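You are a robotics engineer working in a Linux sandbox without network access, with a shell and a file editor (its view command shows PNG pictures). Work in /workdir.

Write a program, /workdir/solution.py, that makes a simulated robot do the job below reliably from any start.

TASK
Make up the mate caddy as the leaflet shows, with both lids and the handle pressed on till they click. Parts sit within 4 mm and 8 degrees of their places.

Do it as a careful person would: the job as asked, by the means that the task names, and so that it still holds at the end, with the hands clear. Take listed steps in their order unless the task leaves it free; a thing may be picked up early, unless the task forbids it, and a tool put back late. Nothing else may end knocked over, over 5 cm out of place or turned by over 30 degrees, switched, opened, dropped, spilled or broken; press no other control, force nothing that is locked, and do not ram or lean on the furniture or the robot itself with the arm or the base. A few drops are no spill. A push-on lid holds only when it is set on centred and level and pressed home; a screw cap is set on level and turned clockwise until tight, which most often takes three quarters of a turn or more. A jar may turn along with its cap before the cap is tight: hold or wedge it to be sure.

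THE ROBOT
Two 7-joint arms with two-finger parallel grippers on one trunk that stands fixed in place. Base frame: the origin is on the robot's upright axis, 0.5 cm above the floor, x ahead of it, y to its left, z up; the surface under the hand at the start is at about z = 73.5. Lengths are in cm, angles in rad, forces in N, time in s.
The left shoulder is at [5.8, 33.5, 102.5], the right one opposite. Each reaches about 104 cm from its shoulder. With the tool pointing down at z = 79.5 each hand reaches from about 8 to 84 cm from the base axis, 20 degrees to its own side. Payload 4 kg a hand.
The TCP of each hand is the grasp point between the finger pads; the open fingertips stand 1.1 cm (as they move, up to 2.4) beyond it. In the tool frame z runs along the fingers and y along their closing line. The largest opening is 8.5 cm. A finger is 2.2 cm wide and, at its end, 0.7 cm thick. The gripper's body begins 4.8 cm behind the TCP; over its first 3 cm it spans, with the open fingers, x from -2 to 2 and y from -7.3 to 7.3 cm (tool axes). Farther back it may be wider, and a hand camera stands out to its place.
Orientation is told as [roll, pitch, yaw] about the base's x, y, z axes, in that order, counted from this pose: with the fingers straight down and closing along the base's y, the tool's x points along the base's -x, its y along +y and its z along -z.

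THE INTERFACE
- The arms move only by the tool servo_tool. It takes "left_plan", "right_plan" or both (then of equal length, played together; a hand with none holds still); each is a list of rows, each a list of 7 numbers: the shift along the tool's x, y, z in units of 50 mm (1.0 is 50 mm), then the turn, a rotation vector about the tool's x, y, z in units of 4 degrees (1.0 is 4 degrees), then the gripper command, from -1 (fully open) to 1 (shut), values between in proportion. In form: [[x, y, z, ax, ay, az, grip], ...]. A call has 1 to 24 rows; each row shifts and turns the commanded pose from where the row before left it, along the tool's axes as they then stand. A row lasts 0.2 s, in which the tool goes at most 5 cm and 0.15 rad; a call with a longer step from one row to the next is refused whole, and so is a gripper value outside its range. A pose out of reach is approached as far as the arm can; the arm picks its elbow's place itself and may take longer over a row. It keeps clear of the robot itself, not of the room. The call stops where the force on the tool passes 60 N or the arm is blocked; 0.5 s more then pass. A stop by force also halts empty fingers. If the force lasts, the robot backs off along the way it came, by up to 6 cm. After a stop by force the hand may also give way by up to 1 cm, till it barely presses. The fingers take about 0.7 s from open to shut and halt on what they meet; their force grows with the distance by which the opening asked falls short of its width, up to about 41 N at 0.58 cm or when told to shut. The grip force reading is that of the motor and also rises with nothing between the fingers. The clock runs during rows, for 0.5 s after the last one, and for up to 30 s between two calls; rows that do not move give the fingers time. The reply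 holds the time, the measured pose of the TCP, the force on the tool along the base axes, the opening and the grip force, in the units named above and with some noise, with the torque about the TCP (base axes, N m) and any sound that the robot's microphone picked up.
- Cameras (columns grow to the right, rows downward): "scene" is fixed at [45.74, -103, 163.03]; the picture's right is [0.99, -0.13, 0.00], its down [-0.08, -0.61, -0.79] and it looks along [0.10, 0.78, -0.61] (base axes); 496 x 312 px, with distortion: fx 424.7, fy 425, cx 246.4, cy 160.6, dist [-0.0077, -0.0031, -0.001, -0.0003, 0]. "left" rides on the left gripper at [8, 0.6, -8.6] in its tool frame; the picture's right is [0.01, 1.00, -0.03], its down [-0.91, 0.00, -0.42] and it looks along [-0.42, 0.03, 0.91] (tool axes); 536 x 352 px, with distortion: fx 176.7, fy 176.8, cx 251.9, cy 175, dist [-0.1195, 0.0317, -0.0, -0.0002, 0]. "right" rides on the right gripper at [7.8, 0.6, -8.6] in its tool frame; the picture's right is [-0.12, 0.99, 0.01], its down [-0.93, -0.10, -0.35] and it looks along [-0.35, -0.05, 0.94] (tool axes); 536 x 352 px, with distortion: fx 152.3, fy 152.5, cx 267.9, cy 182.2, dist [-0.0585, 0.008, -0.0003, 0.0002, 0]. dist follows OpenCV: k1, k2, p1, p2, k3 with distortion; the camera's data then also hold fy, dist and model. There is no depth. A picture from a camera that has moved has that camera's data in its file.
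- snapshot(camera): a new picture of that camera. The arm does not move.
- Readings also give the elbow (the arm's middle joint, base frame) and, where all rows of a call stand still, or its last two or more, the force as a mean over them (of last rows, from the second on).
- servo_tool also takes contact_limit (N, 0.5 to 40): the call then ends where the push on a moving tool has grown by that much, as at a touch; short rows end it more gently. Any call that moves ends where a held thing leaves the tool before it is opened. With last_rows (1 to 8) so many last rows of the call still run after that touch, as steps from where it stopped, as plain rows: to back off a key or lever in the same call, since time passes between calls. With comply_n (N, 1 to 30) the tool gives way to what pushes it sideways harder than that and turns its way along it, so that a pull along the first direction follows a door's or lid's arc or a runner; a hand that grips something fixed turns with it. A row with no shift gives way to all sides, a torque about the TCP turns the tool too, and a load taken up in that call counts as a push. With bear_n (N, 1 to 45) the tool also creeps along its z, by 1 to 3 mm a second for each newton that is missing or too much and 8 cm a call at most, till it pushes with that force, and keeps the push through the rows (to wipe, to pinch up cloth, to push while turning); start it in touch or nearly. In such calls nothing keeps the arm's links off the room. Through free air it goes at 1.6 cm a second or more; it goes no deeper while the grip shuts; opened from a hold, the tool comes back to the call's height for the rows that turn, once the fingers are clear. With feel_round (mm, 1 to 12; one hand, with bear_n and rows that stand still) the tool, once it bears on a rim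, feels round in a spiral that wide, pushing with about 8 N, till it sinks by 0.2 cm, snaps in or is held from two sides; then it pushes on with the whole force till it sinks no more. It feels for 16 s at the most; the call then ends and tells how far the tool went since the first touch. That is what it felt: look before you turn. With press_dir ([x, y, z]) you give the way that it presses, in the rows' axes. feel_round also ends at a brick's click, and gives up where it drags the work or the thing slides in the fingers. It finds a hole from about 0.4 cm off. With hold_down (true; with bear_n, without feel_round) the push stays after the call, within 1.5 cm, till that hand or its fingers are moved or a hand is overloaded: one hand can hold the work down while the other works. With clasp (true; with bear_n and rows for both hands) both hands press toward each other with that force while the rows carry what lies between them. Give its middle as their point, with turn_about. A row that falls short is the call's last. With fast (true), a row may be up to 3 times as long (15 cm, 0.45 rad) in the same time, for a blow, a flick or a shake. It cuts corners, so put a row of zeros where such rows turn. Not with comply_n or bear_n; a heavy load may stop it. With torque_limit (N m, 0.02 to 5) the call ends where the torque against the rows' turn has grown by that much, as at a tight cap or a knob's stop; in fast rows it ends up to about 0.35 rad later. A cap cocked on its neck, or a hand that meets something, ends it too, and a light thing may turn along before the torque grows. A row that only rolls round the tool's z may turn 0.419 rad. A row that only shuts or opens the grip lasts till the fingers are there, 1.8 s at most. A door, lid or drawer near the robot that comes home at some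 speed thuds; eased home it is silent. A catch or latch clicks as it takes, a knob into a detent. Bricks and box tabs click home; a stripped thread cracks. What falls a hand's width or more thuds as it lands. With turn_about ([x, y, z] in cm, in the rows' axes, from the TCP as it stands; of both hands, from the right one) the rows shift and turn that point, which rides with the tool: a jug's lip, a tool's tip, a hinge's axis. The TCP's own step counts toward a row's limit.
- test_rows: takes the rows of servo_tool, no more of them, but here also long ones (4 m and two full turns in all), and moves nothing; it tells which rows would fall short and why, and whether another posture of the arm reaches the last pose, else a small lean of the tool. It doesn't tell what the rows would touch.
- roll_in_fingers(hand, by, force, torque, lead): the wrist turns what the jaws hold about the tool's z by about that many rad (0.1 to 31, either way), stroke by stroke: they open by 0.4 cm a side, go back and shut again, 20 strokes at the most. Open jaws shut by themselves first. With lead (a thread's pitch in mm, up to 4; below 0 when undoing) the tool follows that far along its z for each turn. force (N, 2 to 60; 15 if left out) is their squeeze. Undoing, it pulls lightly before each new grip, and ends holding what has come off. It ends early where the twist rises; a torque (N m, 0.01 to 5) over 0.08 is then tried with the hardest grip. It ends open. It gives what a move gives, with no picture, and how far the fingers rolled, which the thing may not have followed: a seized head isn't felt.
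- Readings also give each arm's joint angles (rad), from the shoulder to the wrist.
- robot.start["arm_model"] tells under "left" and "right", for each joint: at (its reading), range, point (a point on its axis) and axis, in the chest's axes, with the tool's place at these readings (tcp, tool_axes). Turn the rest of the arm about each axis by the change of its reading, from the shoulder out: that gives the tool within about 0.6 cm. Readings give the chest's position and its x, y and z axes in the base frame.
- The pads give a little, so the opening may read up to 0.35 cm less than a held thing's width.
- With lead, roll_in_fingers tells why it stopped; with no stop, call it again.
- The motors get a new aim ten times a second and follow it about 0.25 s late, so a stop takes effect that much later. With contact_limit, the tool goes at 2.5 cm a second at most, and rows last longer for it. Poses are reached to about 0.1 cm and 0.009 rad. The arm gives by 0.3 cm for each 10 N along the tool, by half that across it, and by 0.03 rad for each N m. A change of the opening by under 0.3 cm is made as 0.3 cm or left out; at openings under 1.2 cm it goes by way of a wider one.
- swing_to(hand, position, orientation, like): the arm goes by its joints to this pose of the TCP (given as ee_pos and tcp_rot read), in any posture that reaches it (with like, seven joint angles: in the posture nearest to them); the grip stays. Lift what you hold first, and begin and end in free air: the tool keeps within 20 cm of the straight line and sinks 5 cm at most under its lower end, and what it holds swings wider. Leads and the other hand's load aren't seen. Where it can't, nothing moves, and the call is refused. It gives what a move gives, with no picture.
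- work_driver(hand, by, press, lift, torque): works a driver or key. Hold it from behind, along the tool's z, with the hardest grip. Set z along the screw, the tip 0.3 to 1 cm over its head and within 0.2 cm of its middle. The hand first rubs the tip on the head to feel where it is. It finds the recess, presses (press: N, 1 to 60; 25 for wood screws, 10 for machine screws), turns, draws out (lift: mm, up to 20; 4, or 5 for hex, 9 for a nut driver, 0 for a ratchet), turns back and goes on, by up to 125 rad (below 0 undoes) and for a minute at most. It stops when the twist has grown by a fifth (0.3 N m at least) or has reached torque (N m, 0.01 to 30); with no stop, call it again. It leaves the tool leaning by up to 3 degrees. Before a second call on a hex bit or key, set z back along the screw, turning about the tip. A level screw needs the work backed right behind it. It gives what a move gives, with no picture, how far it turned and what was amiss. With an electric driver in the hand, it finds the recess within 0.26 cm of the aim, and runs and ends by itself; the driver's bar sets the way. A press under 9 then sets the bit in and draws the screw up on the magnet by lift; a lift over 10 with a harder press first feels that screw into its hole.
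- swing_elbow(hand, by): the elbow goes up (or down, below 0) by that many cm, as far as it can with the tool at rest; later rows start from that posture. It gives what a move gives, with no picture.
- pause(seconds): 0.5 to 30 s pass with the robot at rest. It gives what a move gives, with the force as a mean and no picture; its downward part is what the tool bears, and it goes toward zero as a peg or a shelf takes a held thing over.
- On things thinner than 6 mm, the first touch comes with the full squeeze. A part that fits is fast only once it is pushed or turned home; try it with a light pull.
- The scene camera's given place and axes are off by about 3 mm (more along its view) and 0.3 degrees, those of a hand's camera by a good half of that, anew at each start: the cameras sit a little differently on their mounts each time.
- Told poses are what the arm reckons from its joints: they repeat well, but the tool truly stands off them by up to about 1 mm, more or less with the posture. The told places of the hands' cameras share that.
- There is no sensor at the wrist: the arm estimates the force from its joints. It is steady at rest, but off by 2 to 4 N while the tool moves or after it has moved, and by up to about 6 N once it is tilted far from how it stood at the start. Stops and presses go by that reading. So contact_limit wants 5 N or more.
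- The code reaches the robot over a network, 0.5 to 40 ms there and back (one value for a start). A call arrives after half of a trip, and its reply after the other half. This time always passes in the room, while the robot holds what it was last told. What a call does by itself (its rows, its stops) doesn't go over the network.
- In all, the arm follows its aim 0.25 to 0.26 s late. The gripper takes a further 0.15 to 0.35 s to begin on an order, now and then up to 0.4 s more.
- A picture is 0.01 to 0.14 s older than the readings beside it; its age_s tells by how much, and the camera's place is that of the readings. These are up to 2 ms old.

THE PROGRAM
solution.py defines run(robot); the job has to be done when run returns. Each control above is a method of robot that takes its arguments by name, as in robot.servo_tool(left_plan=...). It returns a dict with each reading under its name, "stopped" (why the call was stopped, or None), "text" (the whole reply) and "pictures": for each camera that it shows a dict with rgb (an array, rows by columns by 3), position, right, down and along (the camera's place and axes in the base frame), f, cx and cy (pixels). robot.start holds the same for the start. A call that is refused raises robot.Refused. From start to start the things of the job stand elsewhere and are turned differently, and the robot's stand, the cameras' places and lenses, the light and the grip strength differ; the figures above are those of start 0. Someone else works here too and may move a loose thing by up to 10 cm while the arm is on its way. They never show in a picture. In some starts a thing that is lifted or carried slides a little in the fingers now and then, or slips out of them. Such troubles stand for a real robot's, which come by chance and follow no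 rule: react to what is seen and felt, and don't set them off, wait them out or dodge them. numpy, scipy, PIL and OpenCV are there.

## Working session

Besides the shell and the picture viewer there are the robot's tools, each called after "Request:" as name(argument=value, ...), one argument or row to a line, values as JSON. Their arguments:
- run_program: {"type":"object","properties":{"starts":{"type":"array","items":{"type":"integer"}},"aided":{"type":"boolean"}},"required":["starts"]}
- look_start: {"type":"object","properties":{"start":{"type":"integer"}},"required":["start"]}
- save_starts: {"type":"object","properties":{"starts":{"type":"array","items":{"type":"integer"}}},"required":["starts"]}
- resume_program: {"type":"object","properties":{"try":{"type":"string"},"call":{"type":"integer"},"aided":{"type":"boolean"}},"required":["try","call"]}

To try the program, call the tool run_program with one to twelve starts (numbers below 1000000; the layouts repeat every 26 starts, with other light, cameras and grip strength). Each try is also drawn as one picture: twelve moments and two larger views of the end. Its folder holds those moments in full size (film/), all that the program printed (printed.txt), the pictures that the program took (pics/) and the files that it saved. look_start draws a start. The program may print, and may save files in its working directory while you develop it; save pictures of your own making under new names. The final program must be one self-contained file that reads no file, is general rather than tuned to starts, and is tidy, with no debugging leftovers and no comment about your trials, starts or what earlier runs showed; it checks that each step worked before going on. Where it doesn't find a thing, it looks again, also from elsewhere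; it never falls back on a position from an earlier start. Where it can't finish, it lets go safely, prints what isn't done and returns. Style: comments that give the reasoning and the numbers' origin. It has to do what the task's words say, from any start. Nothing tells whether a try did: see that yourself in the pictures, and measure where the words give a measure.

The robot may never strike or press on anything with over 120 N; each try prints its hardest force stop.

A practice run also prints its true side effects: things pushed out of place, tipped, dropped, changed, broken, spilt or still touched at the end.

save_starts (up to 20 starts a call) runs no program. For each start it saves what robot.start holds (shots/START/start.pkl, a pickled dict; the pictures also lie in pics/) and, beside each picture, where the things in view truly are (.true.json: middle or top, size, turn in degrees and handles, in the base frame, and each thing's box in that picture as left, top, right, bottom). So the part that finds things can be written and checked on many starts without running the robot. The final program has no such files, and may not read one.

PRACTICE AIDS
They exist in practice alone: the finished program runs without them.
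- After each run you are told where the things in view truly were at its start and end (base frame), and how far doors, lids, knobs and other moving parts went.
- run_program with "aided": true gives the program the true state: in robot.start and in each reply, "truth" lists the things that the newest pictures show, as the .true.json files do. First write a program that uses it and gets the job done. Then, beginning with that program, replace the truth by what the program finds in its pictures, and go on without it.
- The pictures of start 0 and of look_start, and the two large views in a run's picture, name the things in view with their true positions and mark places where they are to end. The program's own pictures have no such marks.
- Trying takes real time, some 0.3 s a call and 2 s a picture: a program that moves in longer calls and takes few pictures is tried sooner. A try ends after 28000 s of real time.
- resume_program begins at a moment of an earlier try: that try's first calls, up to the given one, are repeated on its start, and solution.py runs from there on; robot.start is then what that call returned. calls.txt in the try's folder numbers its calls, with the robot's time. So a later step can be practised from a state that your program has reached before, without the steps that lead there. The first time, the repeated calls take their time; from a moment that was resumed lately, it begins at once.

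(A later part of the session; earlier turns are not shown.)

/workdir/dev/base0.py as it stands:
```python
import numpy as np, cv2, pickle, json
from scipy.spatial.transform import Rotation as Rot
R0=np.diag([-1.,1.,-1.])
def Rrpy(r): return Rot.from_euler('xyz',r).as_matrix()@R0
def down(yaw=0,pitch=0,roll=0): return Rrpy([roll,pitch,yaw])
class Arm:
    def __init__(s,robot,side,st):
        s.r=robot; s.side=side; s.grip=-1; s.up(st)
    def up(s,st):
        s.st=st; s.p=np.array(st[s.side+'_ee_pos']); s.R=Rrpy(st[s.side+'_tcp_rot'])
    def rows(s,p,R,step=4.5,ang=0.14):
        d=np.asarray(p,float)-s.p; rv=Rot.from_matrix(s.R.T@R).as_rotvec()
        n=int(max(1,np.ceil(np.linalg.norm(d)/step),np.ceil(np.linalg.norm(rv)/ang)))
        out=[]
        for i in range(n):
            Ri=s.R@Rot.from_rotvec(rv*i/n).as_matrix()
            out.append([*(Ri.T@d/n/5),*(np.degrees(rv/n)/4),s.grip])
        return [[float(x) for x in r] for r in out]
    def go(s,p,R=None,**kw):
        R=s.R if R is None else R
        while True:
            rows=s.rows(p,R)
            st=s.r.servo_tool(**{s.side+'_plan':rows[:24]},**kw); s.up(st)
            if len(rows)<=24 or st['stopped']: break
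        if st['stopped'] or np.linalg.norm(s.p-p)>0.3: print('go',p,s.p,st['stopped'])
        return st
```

View /workdir/v/a.png

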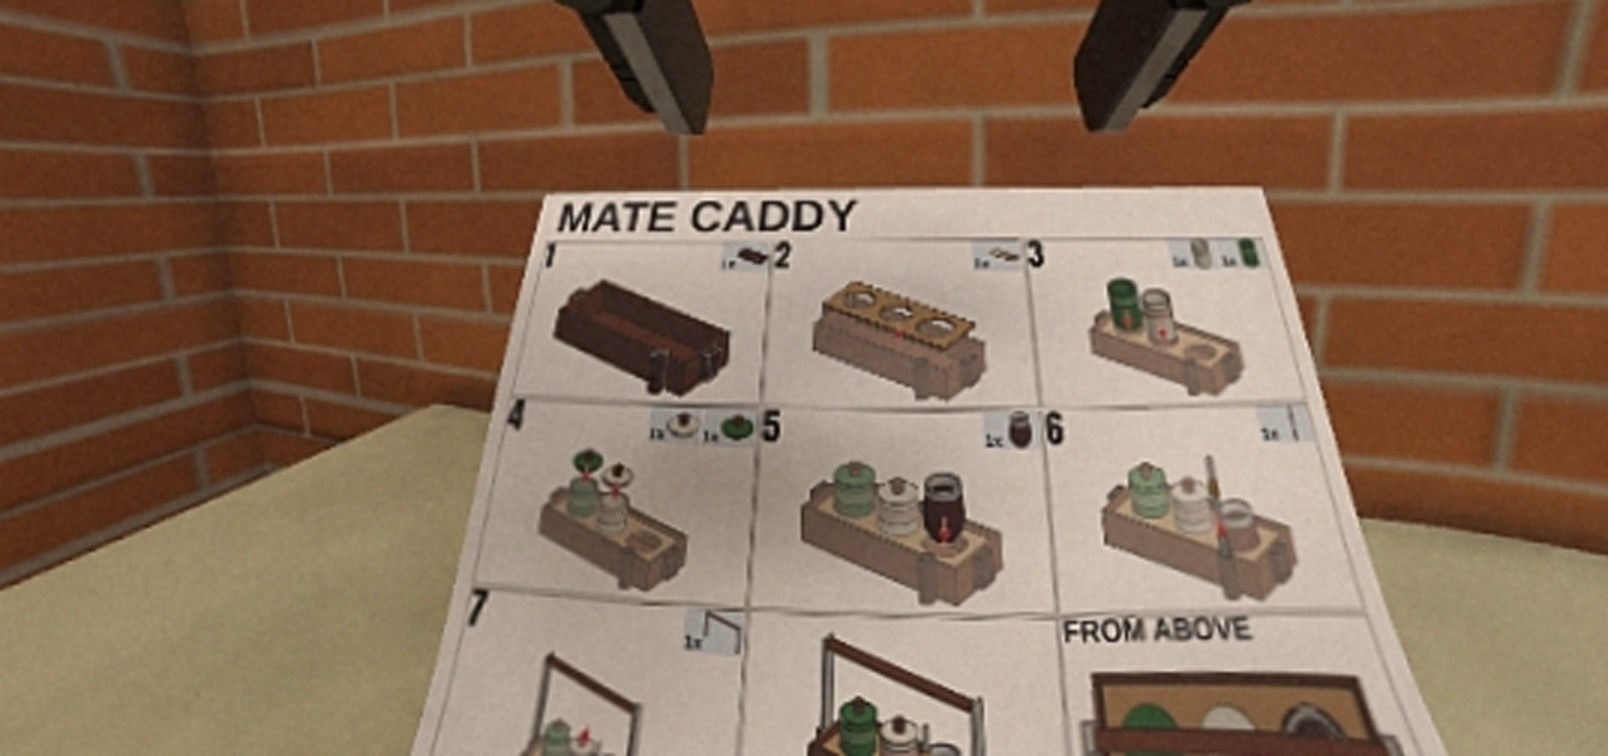

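View /workdir/v/b.png

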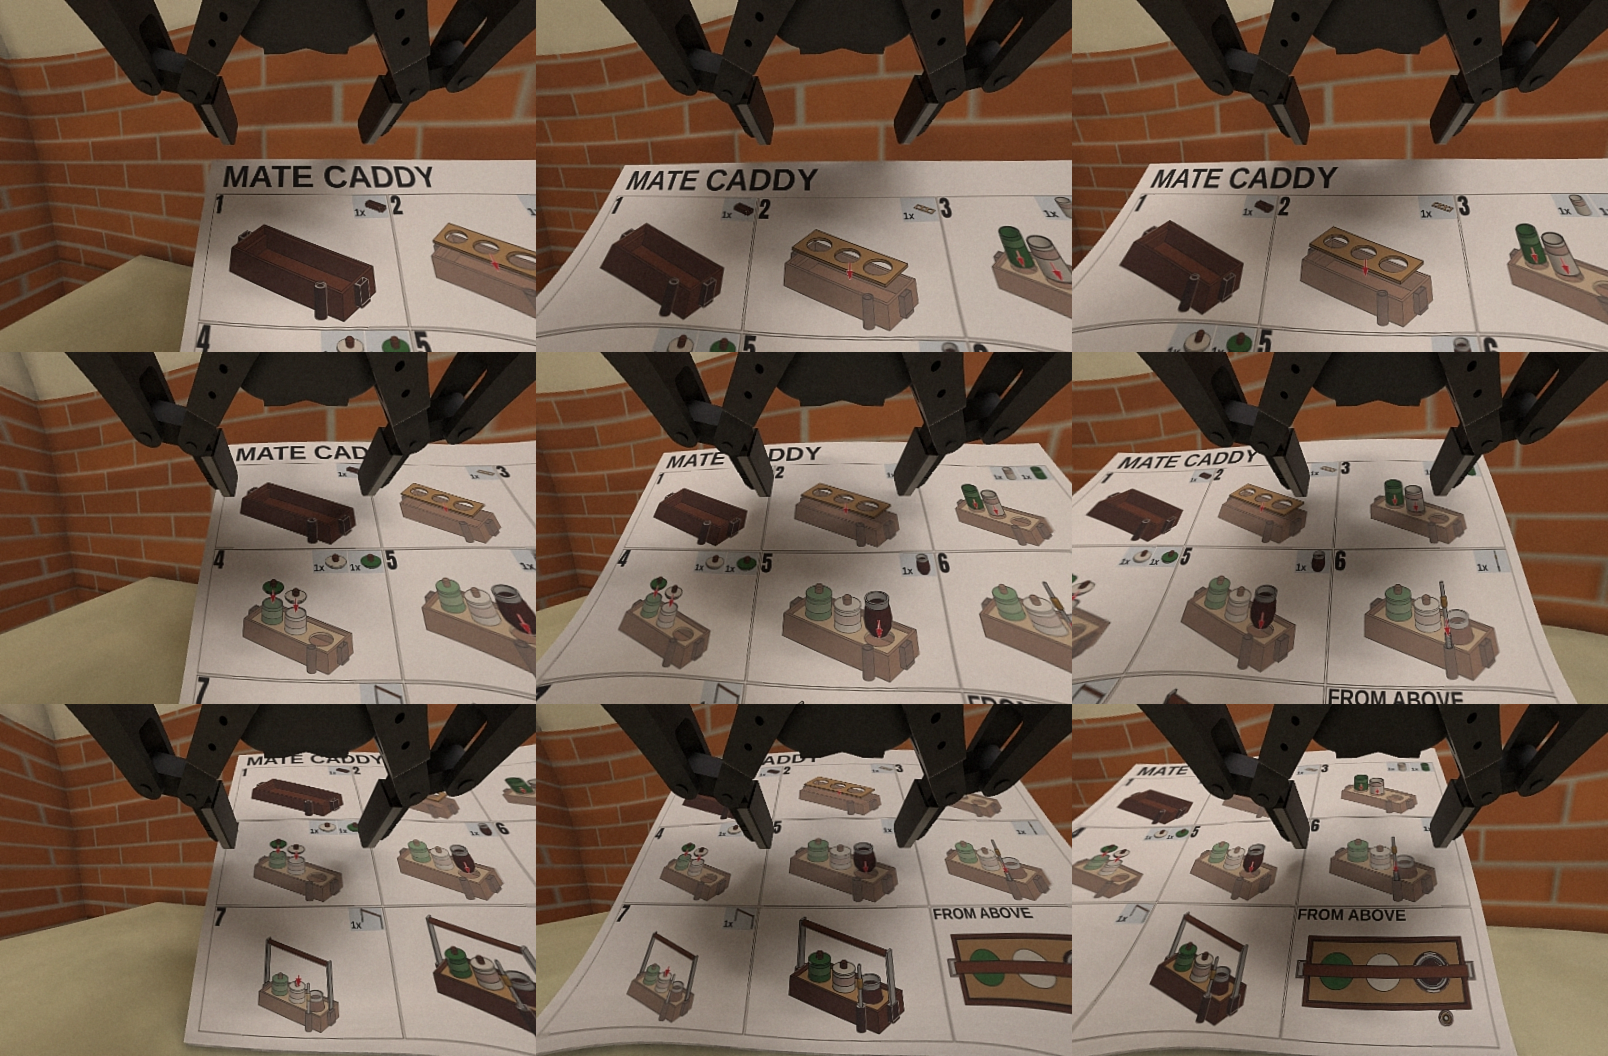

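```bash
cd /workdir; cat dev/base0.py > solution.py; cat >> solution.py <<'EOF'
def run(robot):
    L=Arm(robot,'left',robot.start); Rr=Arm(robot,'right',robot.start)
    T={t['name']:t for t in robot.start['truth']}
    json.dump(T,open('truth.json','w'))
    Rr.go([20,-65,110])
    L.go([45,20,112])
    st=robot.swing_to(hand='left',position=[50,20,112],orientation=[0,0,np.pi],like=[0.3,0.4,0,1.3,0,1.4,0]); L.up(st); print(st['text'])
    cur=[180]
    def look(P,r,th,az,hi=103):
        P=np.array(P,float); t=np.radians(th); a=np.radians(az)
        d=np.array([np.sin(t)*np.cos(a),np.sin(t)*np.sin(a),-np.cos(t)])
        R=down(a,-(t-np.radians(17)))
        p=P-r*d-R@np.array([7.2,0,-8.0])
        if abs(az-cur[0])>1 or np.linalg.norm(p-L.p)>15:
            L.go([*L.p[:2],hi])
            L.go([*(L.p[:2]+p[:2])/2,hi],down(np.radians((az+cur[0])/2)))
            L.go([*p[:2],hi],R)
        cur[0]=az
        L.go(p,R); st=robot.snapshot(camera='left'); print(np.round(L.p,1),st['left_joint angles'])
    def loc(n,x,y,z):
        t=T[n]; a=np.radians(t['yaw']); c=t['centre']
        return [c[0]+x*np.cos(a)-y*np.sin(a),c[1]+x*np.sin(a)+y*np.cos(a),t['foot_top_z'][0]+z]
    B='mate caddy box'
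    look(loc(B,0,0,5.7),22,0,237)
    look(loc(B,9,-1,5.7),14,0,237)
    look(loc(B,-9,0,5.7),14,0,237)
    look(loc(B,0,0,3),25,50,237)
    look(loc(B,-10,0,4),17,45,147)
    look(loc(B,11,0,4),17,55,147)
    look(loc(B,0,0,5.7),22,0,57)
    look(loc(B,9,-4,3),17,60,57)
    look(loc('well plate',0,0,0.6),20,10,180)
    look(loc('well plate',0,0,0.6),20,40,90)
    for n in ('sugar tin','mate gourd'):
        look(loc(n,0,0,7.4),13,5,180)
        look(loc(n,0,0,4),15,65,90)
    look(loc('sugar tin lid',0,0,1),14,5,180)
    look(loc('sugar tin lid',0,0,1),14,60,270)
    look(loc('bombilla',0,0,7),20,70,290,108)
    look(loc('bombilla',0,0,7),30,60,290,108)
    look(loc('caddy handle',-12,0,8),22,70,250,108)
    look(loc('caddy handle',-8,0,16),18,25,290,108)
    L.go([*L.p[:2],110])
    L.go([40,40,110],down(np.radians(200)))
    Rr.up(L.st)
    for p,R in (([45,-38,100],down(0.4,-0.8)),([52,-39,88],down(0.4,-1.0)),([52,-39,103],down(0.4,-0.5)),([72,-29,100],down(0.4,0))):
        st=robot.swing_to(hand='right',position=p,orientation=Rot.from_matrix(R@R0).as_euler('xyz').tolist()) if p[0]==45 else Rr.go(p,R)
        Rr.up(st); robot.snapshot(camera='right')
EOF
```

```text
(no output)
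```

Request:
run_program(
  starts=[8],
  aided=true,
)

```text
start 8: the program crashed; ended at 22 s after 8 calls; force stops 0; side effects: none; picture: runs/005_start8/film.png
truly, at the start (base frame, cm): mate caddy box middle [48.9, 10.6, 77.8], turned -33.0 degrees; well plate middle [72.5, 32.4, 77.2], turned -90.0 degrees; yerba tin middle [80.4, 2.4, 78.7], turned 91.0 degrees; sugar tin middle [58.9, 40.5, 78.7], turned 109.0 degrees; mate gourd middle [36.0, 30.8, 78.7], turned 93.0 degrees; bombilla middle [60.7, -34.2, 83.5], turned -57.0 degrees; yerba tin lid middle [72.8, 11.8, 76.3], turned -2.0 degrees; sugar tin lid middle [51.1, -10.4, 76.3], turned -156.0 degrees; caddy handle middle [66.7, -31.4, 84.2], turned -65.0 degrees
truly, at the end (base frame, cm): mate caddy box middle [48.9, 10.6, 77.8], turned -33.0 degrees; well plate middle [72.5, 32.4, 77.2], turned -90.0 degrees; yerba tin middle [80.4, 2.4, 78.7], turned 91.0 degrees; sugar tin middle [58.9, 40.5, 78.7], turned 109.0 degrees; mate gourd middle [36.0, 30.8, 78.7], turned 93.0 degrees; bombilla middle [60.7, -34.2, 83.5], turned -57.0 degrees; yerba tin lid middle [72.8, 11.8, 76.3], turned -2.0 degrees; sugar tin lid middle [51.1, -10.4, 76.3], turned -156.0 degrees; caddy handle middle [66.7, -31.4, 84.2], turned -65.0 degrees; ribbed rest middle [72.3, 31.9, 75.9], turned -80.0 degrees
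go [20, -65, 110] [ 20.88 -62.93 110.  ] None
clock: 16.9
left_ee_pos: [49.96, 20.07, 112.03]
left_tcp_rot: [0.002, -0.003, 3.14]
left_ft_force: [-2.2, 1.6, 0.3]
left_moment: [-0.34, -0.19, -0.03]
left_grip_width: 8.52
left_grasp_force: 0.0
left_joint angles: [0.326, 0.351, 0.07, 1.189, -0.026, 1.606, -0.26]
left_elbow: [19.89, 28.89, 141.99]
right_ee_pos: [20.89, -62.91, 110.05]
right_tcp_rot: [0.003, -0.002, -0.002]
right_ft_force: [2.3, 0.1, -1.4]
right_moment: [-0.21, 0.49, 0.0]
right_grip_width: 8.52
right_grasp_force: 0.1
right_joint angles: [1.176, -0.99, 0.916, 1.651, 0.843, 2.053, 3.065]
right_elbow: [-6.7, -65.5, 126.0]
chest position: [-0.0, 0.01, 102.48]
chest axes: [[1.0, 0.0, 0.0], [0.0, 1.0, 0.0], [0.0, 0.0, 1.0]]
Traceback (most recent call last):
  File "solution.py", line 50, in run
    look(loc(B,0,0,5.7),22,0,237)
    ~~~~^^^^^^^^^^^^^^^^^^^^^^^^^
  File "solution.py", line 45, in look
    L.go(p,R); st=robot.snapshot(camera='left'); print(np.round(L.p,1),st['left_joint angles'])
                                                                       ~~^^^^^^^^^^^^^^^^^^^^^
KeyError: 'left_joint angles'
```

```bash
cd /workdir; sed -i "s/st\['left_joint angles'\])/L.st['left_joint angles'],list(st.keys()))/" solution.py
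```

```text
(no output)
```

Request:
run_program(
  starts=[8],
  aided=true,
)

```text
start 8: the program ran to its end; ended at 164 s after 107 calls; force stops 0; side effects: none; picture: runs/006_start8/film.png
truly, at the start (base frame, cm): mate caddy box middle [48.9, 10.6, 77.8], turned -33.0 degrees; well plate middle [72.5, 32.4, 77.2], turned -90.0 degrees; yerba tin middle [80.4, 2.4, 78.7], turned 91.0 degrees; sugar tin middle [58.9, 40.5, 78.7], turned 109.0 degrees; mate gourd middle [36.0, 30.8, 78.7], turned 93.0 degrees; bombilla middle [60.7, -34.2, 83.5], turned -57.0 degrees; yerba tin lid middle [72.8, 11.8, 76.3], turned -2.0 degrees; sugar tin lid middle [51.1, -10.4, 76.3], turned -156.0 degrees; caddy handle middle [66.7, -31.4, 84.2], turned -65.0 degrees
truly, at the end (base frame, cm): mate caddy box middle [48.9, 10.6, 77.8], turned -33.0 degrees; well plate middle [72.5, 32.4, 77.2], turned -90.0 degrees; yerba tin middle [80.4, 2.4, 78.7], turned 91.0 degrees; sugar tin middle [58.9, 40.5, 78.7], turned 109.0 degrees; mate gourd middle [36.0, 30.8, 78.7], turned 93.0 degrees; bombilla middle [60.7, -34.2, 83.5], turned -57.0 degrees; yerba tin lid middle [72.8, 11.8, 76.3], turned -2.0 degrees; sugar tin lid middle [51.1, -10.4, 76.3], turned -156.0 degrees; caddy handle middle [67.5, -31.1, 84.2], turned -65.0 degrees; parts board middle [64.5, -32.4, 77.5], turned -65.0 degrees
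pictures']
[52.1 -1.1 85.6] [0.909, 1.019, -0.155, 1.112, 0.801, 1.466, 0.853] ['stopped', 'text', 'taken', 'truth', 'pictures']
[69.8 32.4 88.4] [0.021, 0.822, 0.03, 1.138, -0.026, 1.058, 0.01] ['stopped', 'text', 'taken', 'truth', 'pictures']
go [np.float64(72.5), np.float64(29.297731779040973), 103] [ 71.46  30.32 102.81] None
[72.5 29.4 88.3] [-0.019, 1.335, -1.412, 0.621, 1.66, 1.888, 1.051] ['stopped', 'text', 'taken', 'truth', 'pictures']
go [np.float64(72.51), np.float64(29.41), 103] [ 72.35  29.37 101.74] None
[54.6 40.4 86. ] [-0.867, 0.88, -1.178, 1.82, 1.068, 0.951, -0.726] ['stopped', 'text', 'taken', 'truth', 'pictures']
[59.  37.7 85.4] [0.016, 1.021, -0.604, 1.405, 1.203, 1.588, 0.586] ['stopped', 'text', 'taken', 'truth', 'pictures']
[31.7 30.8 86.1] [-0.654, 0.204, -0.86, 2.525, 0.623, 0.332, -0.754] ['stopped', 'text', 'taken', 'truth', 'pictures']
[36.  28.  85.3] [0.241, 0.887, -0.775, 1.963, 0.929, 1.553, -0.038] ['stopped', 'text', 'taken', 'truth', 'pictures']
[ 46.9 -10.5  80.7] [0.648, 0.89, -0.463, 1.412, 0.693, 0.885, -1.374] ['stopped', 'text', 'taken', 'truth', 'pictures']
[51.1 -9.  82. ] [0.007, 1.0, -0.719, 1.663, -0.351, 0.328, -1.606] ['stopped', 'text', 'taken', 'truth', 'pictures']
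go [np.float64(54.569657975719096), np.float64(-17.812541457163928), 108] [ 53.66 -15.74 108.06] None
[ 57.9 -26.8  90.9] [0.41, 0.96, -0.552, 1.367, -0.637, 0.119, -1.871] ['stopped', 'text', 'taken', 'truth', 'pictures']
[ 55.5 -19.8  97. ] [0.534, 0.691, -0.216, 1.412, -0.564, 0.457, -2.15] ['stopped', 'text', 'taken', 'truth', 'pictures']
go [np.float64(60.31102625867998), np.float64(-15.521672513384537), 108] [ 58.22 -17.28 108.1 ] None
go [np.float64(65.03205251735996), np.float64(-11.173345026769073), 108] [ 64.28 -11.68 107.9 ] None
[ 65.  -11.2  92.5] [0.229, 1.253, -0.342, 0.503, -0.609, 1.442, -1.47] ['stopped', 'text', 'taken', 'truth', 'pictures']
go [np.float64(64.98), np.float64(-11.2), 108] [ 64.87 -11.13 105.08] None
go [np.float64(64.20332119920015), np.float64(-17.938678586552655), 108] [ 64.67 -11.65 105.26] None
go [np.float64(63.53664239840028), np.float64(-24.74735717310531), 108] [ 64.29 -14.33 105.79] None
go [ 63.5366424  -24.74735717 101.49344194] [ 64.06 -15.38 105.23] None
[ 64.1 -15.4 105.2] [0.445, 1.182, -0.182, 0.035, -0.461, 1.693, -2.079] ['stopped', 'text', 'taken', 'truth', 'pictures']
go [np.float64(64.06), np.float64(-15.38), 110] [ 63.85 -15.32 106.31] None
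go [72, -29, 100] [ 70.25 -29.81 100.17] None
```

```bash
cd /workdir; cat > dev/mont.py <<'EOF'
import cv2,numpy as np,glob,sys
def mont(ims,out,cols=2,s=1.0,labels=None):
    ims=[cv2.resize(i,None,fx=s,fy=s,interpolation=cv2.INTER_CUBIC if s>=1 else cv2.INTER_AREA) for i in ims]
    h=max(i.shape[0] for i in ims); w=max(i.shape[1] for i in ims)
    ims=[cv2.copyMakeBorder(i,0,h-i.shape[0],0,w-i.shape[1],cv2.BORDER_CONSTANT) for i in ims]
    if labels:
        for i,l in zip(ims,labels): cv2.putText(i,str(l),(3,14),0,0.45,(0,255,255),1)
    while len(ims)%cols: ims.append(ims[0]*0)
    cv2.imwrite(out,np.vstack([np.hstack(ims[i:i+cols]) for i in range(0,len(ims),cols)]))
def gam(i,g=0.65): return (255*(i/255.)**g).astype(np.uint8)
EOF
cd dev; python3 -c "
from mont import *
fs=sorted(glob.glob('../runs/006_start8/pics/*left.png'))[1:]+sorted(glob.glob('../runs/006_start8/pics/*right.png'))[1:]
ims=[gam(cv2.imread(f)[::-1,::-1]) for f in fs]; lb=[f.split('/')[-1] for f in fs]
for k in range(6): mont(ims[k*4:k*4+4],f'../v/m{k}.png',2,1.7,lb[k*4:k*4+4])
"
```

```text
(no output)
```

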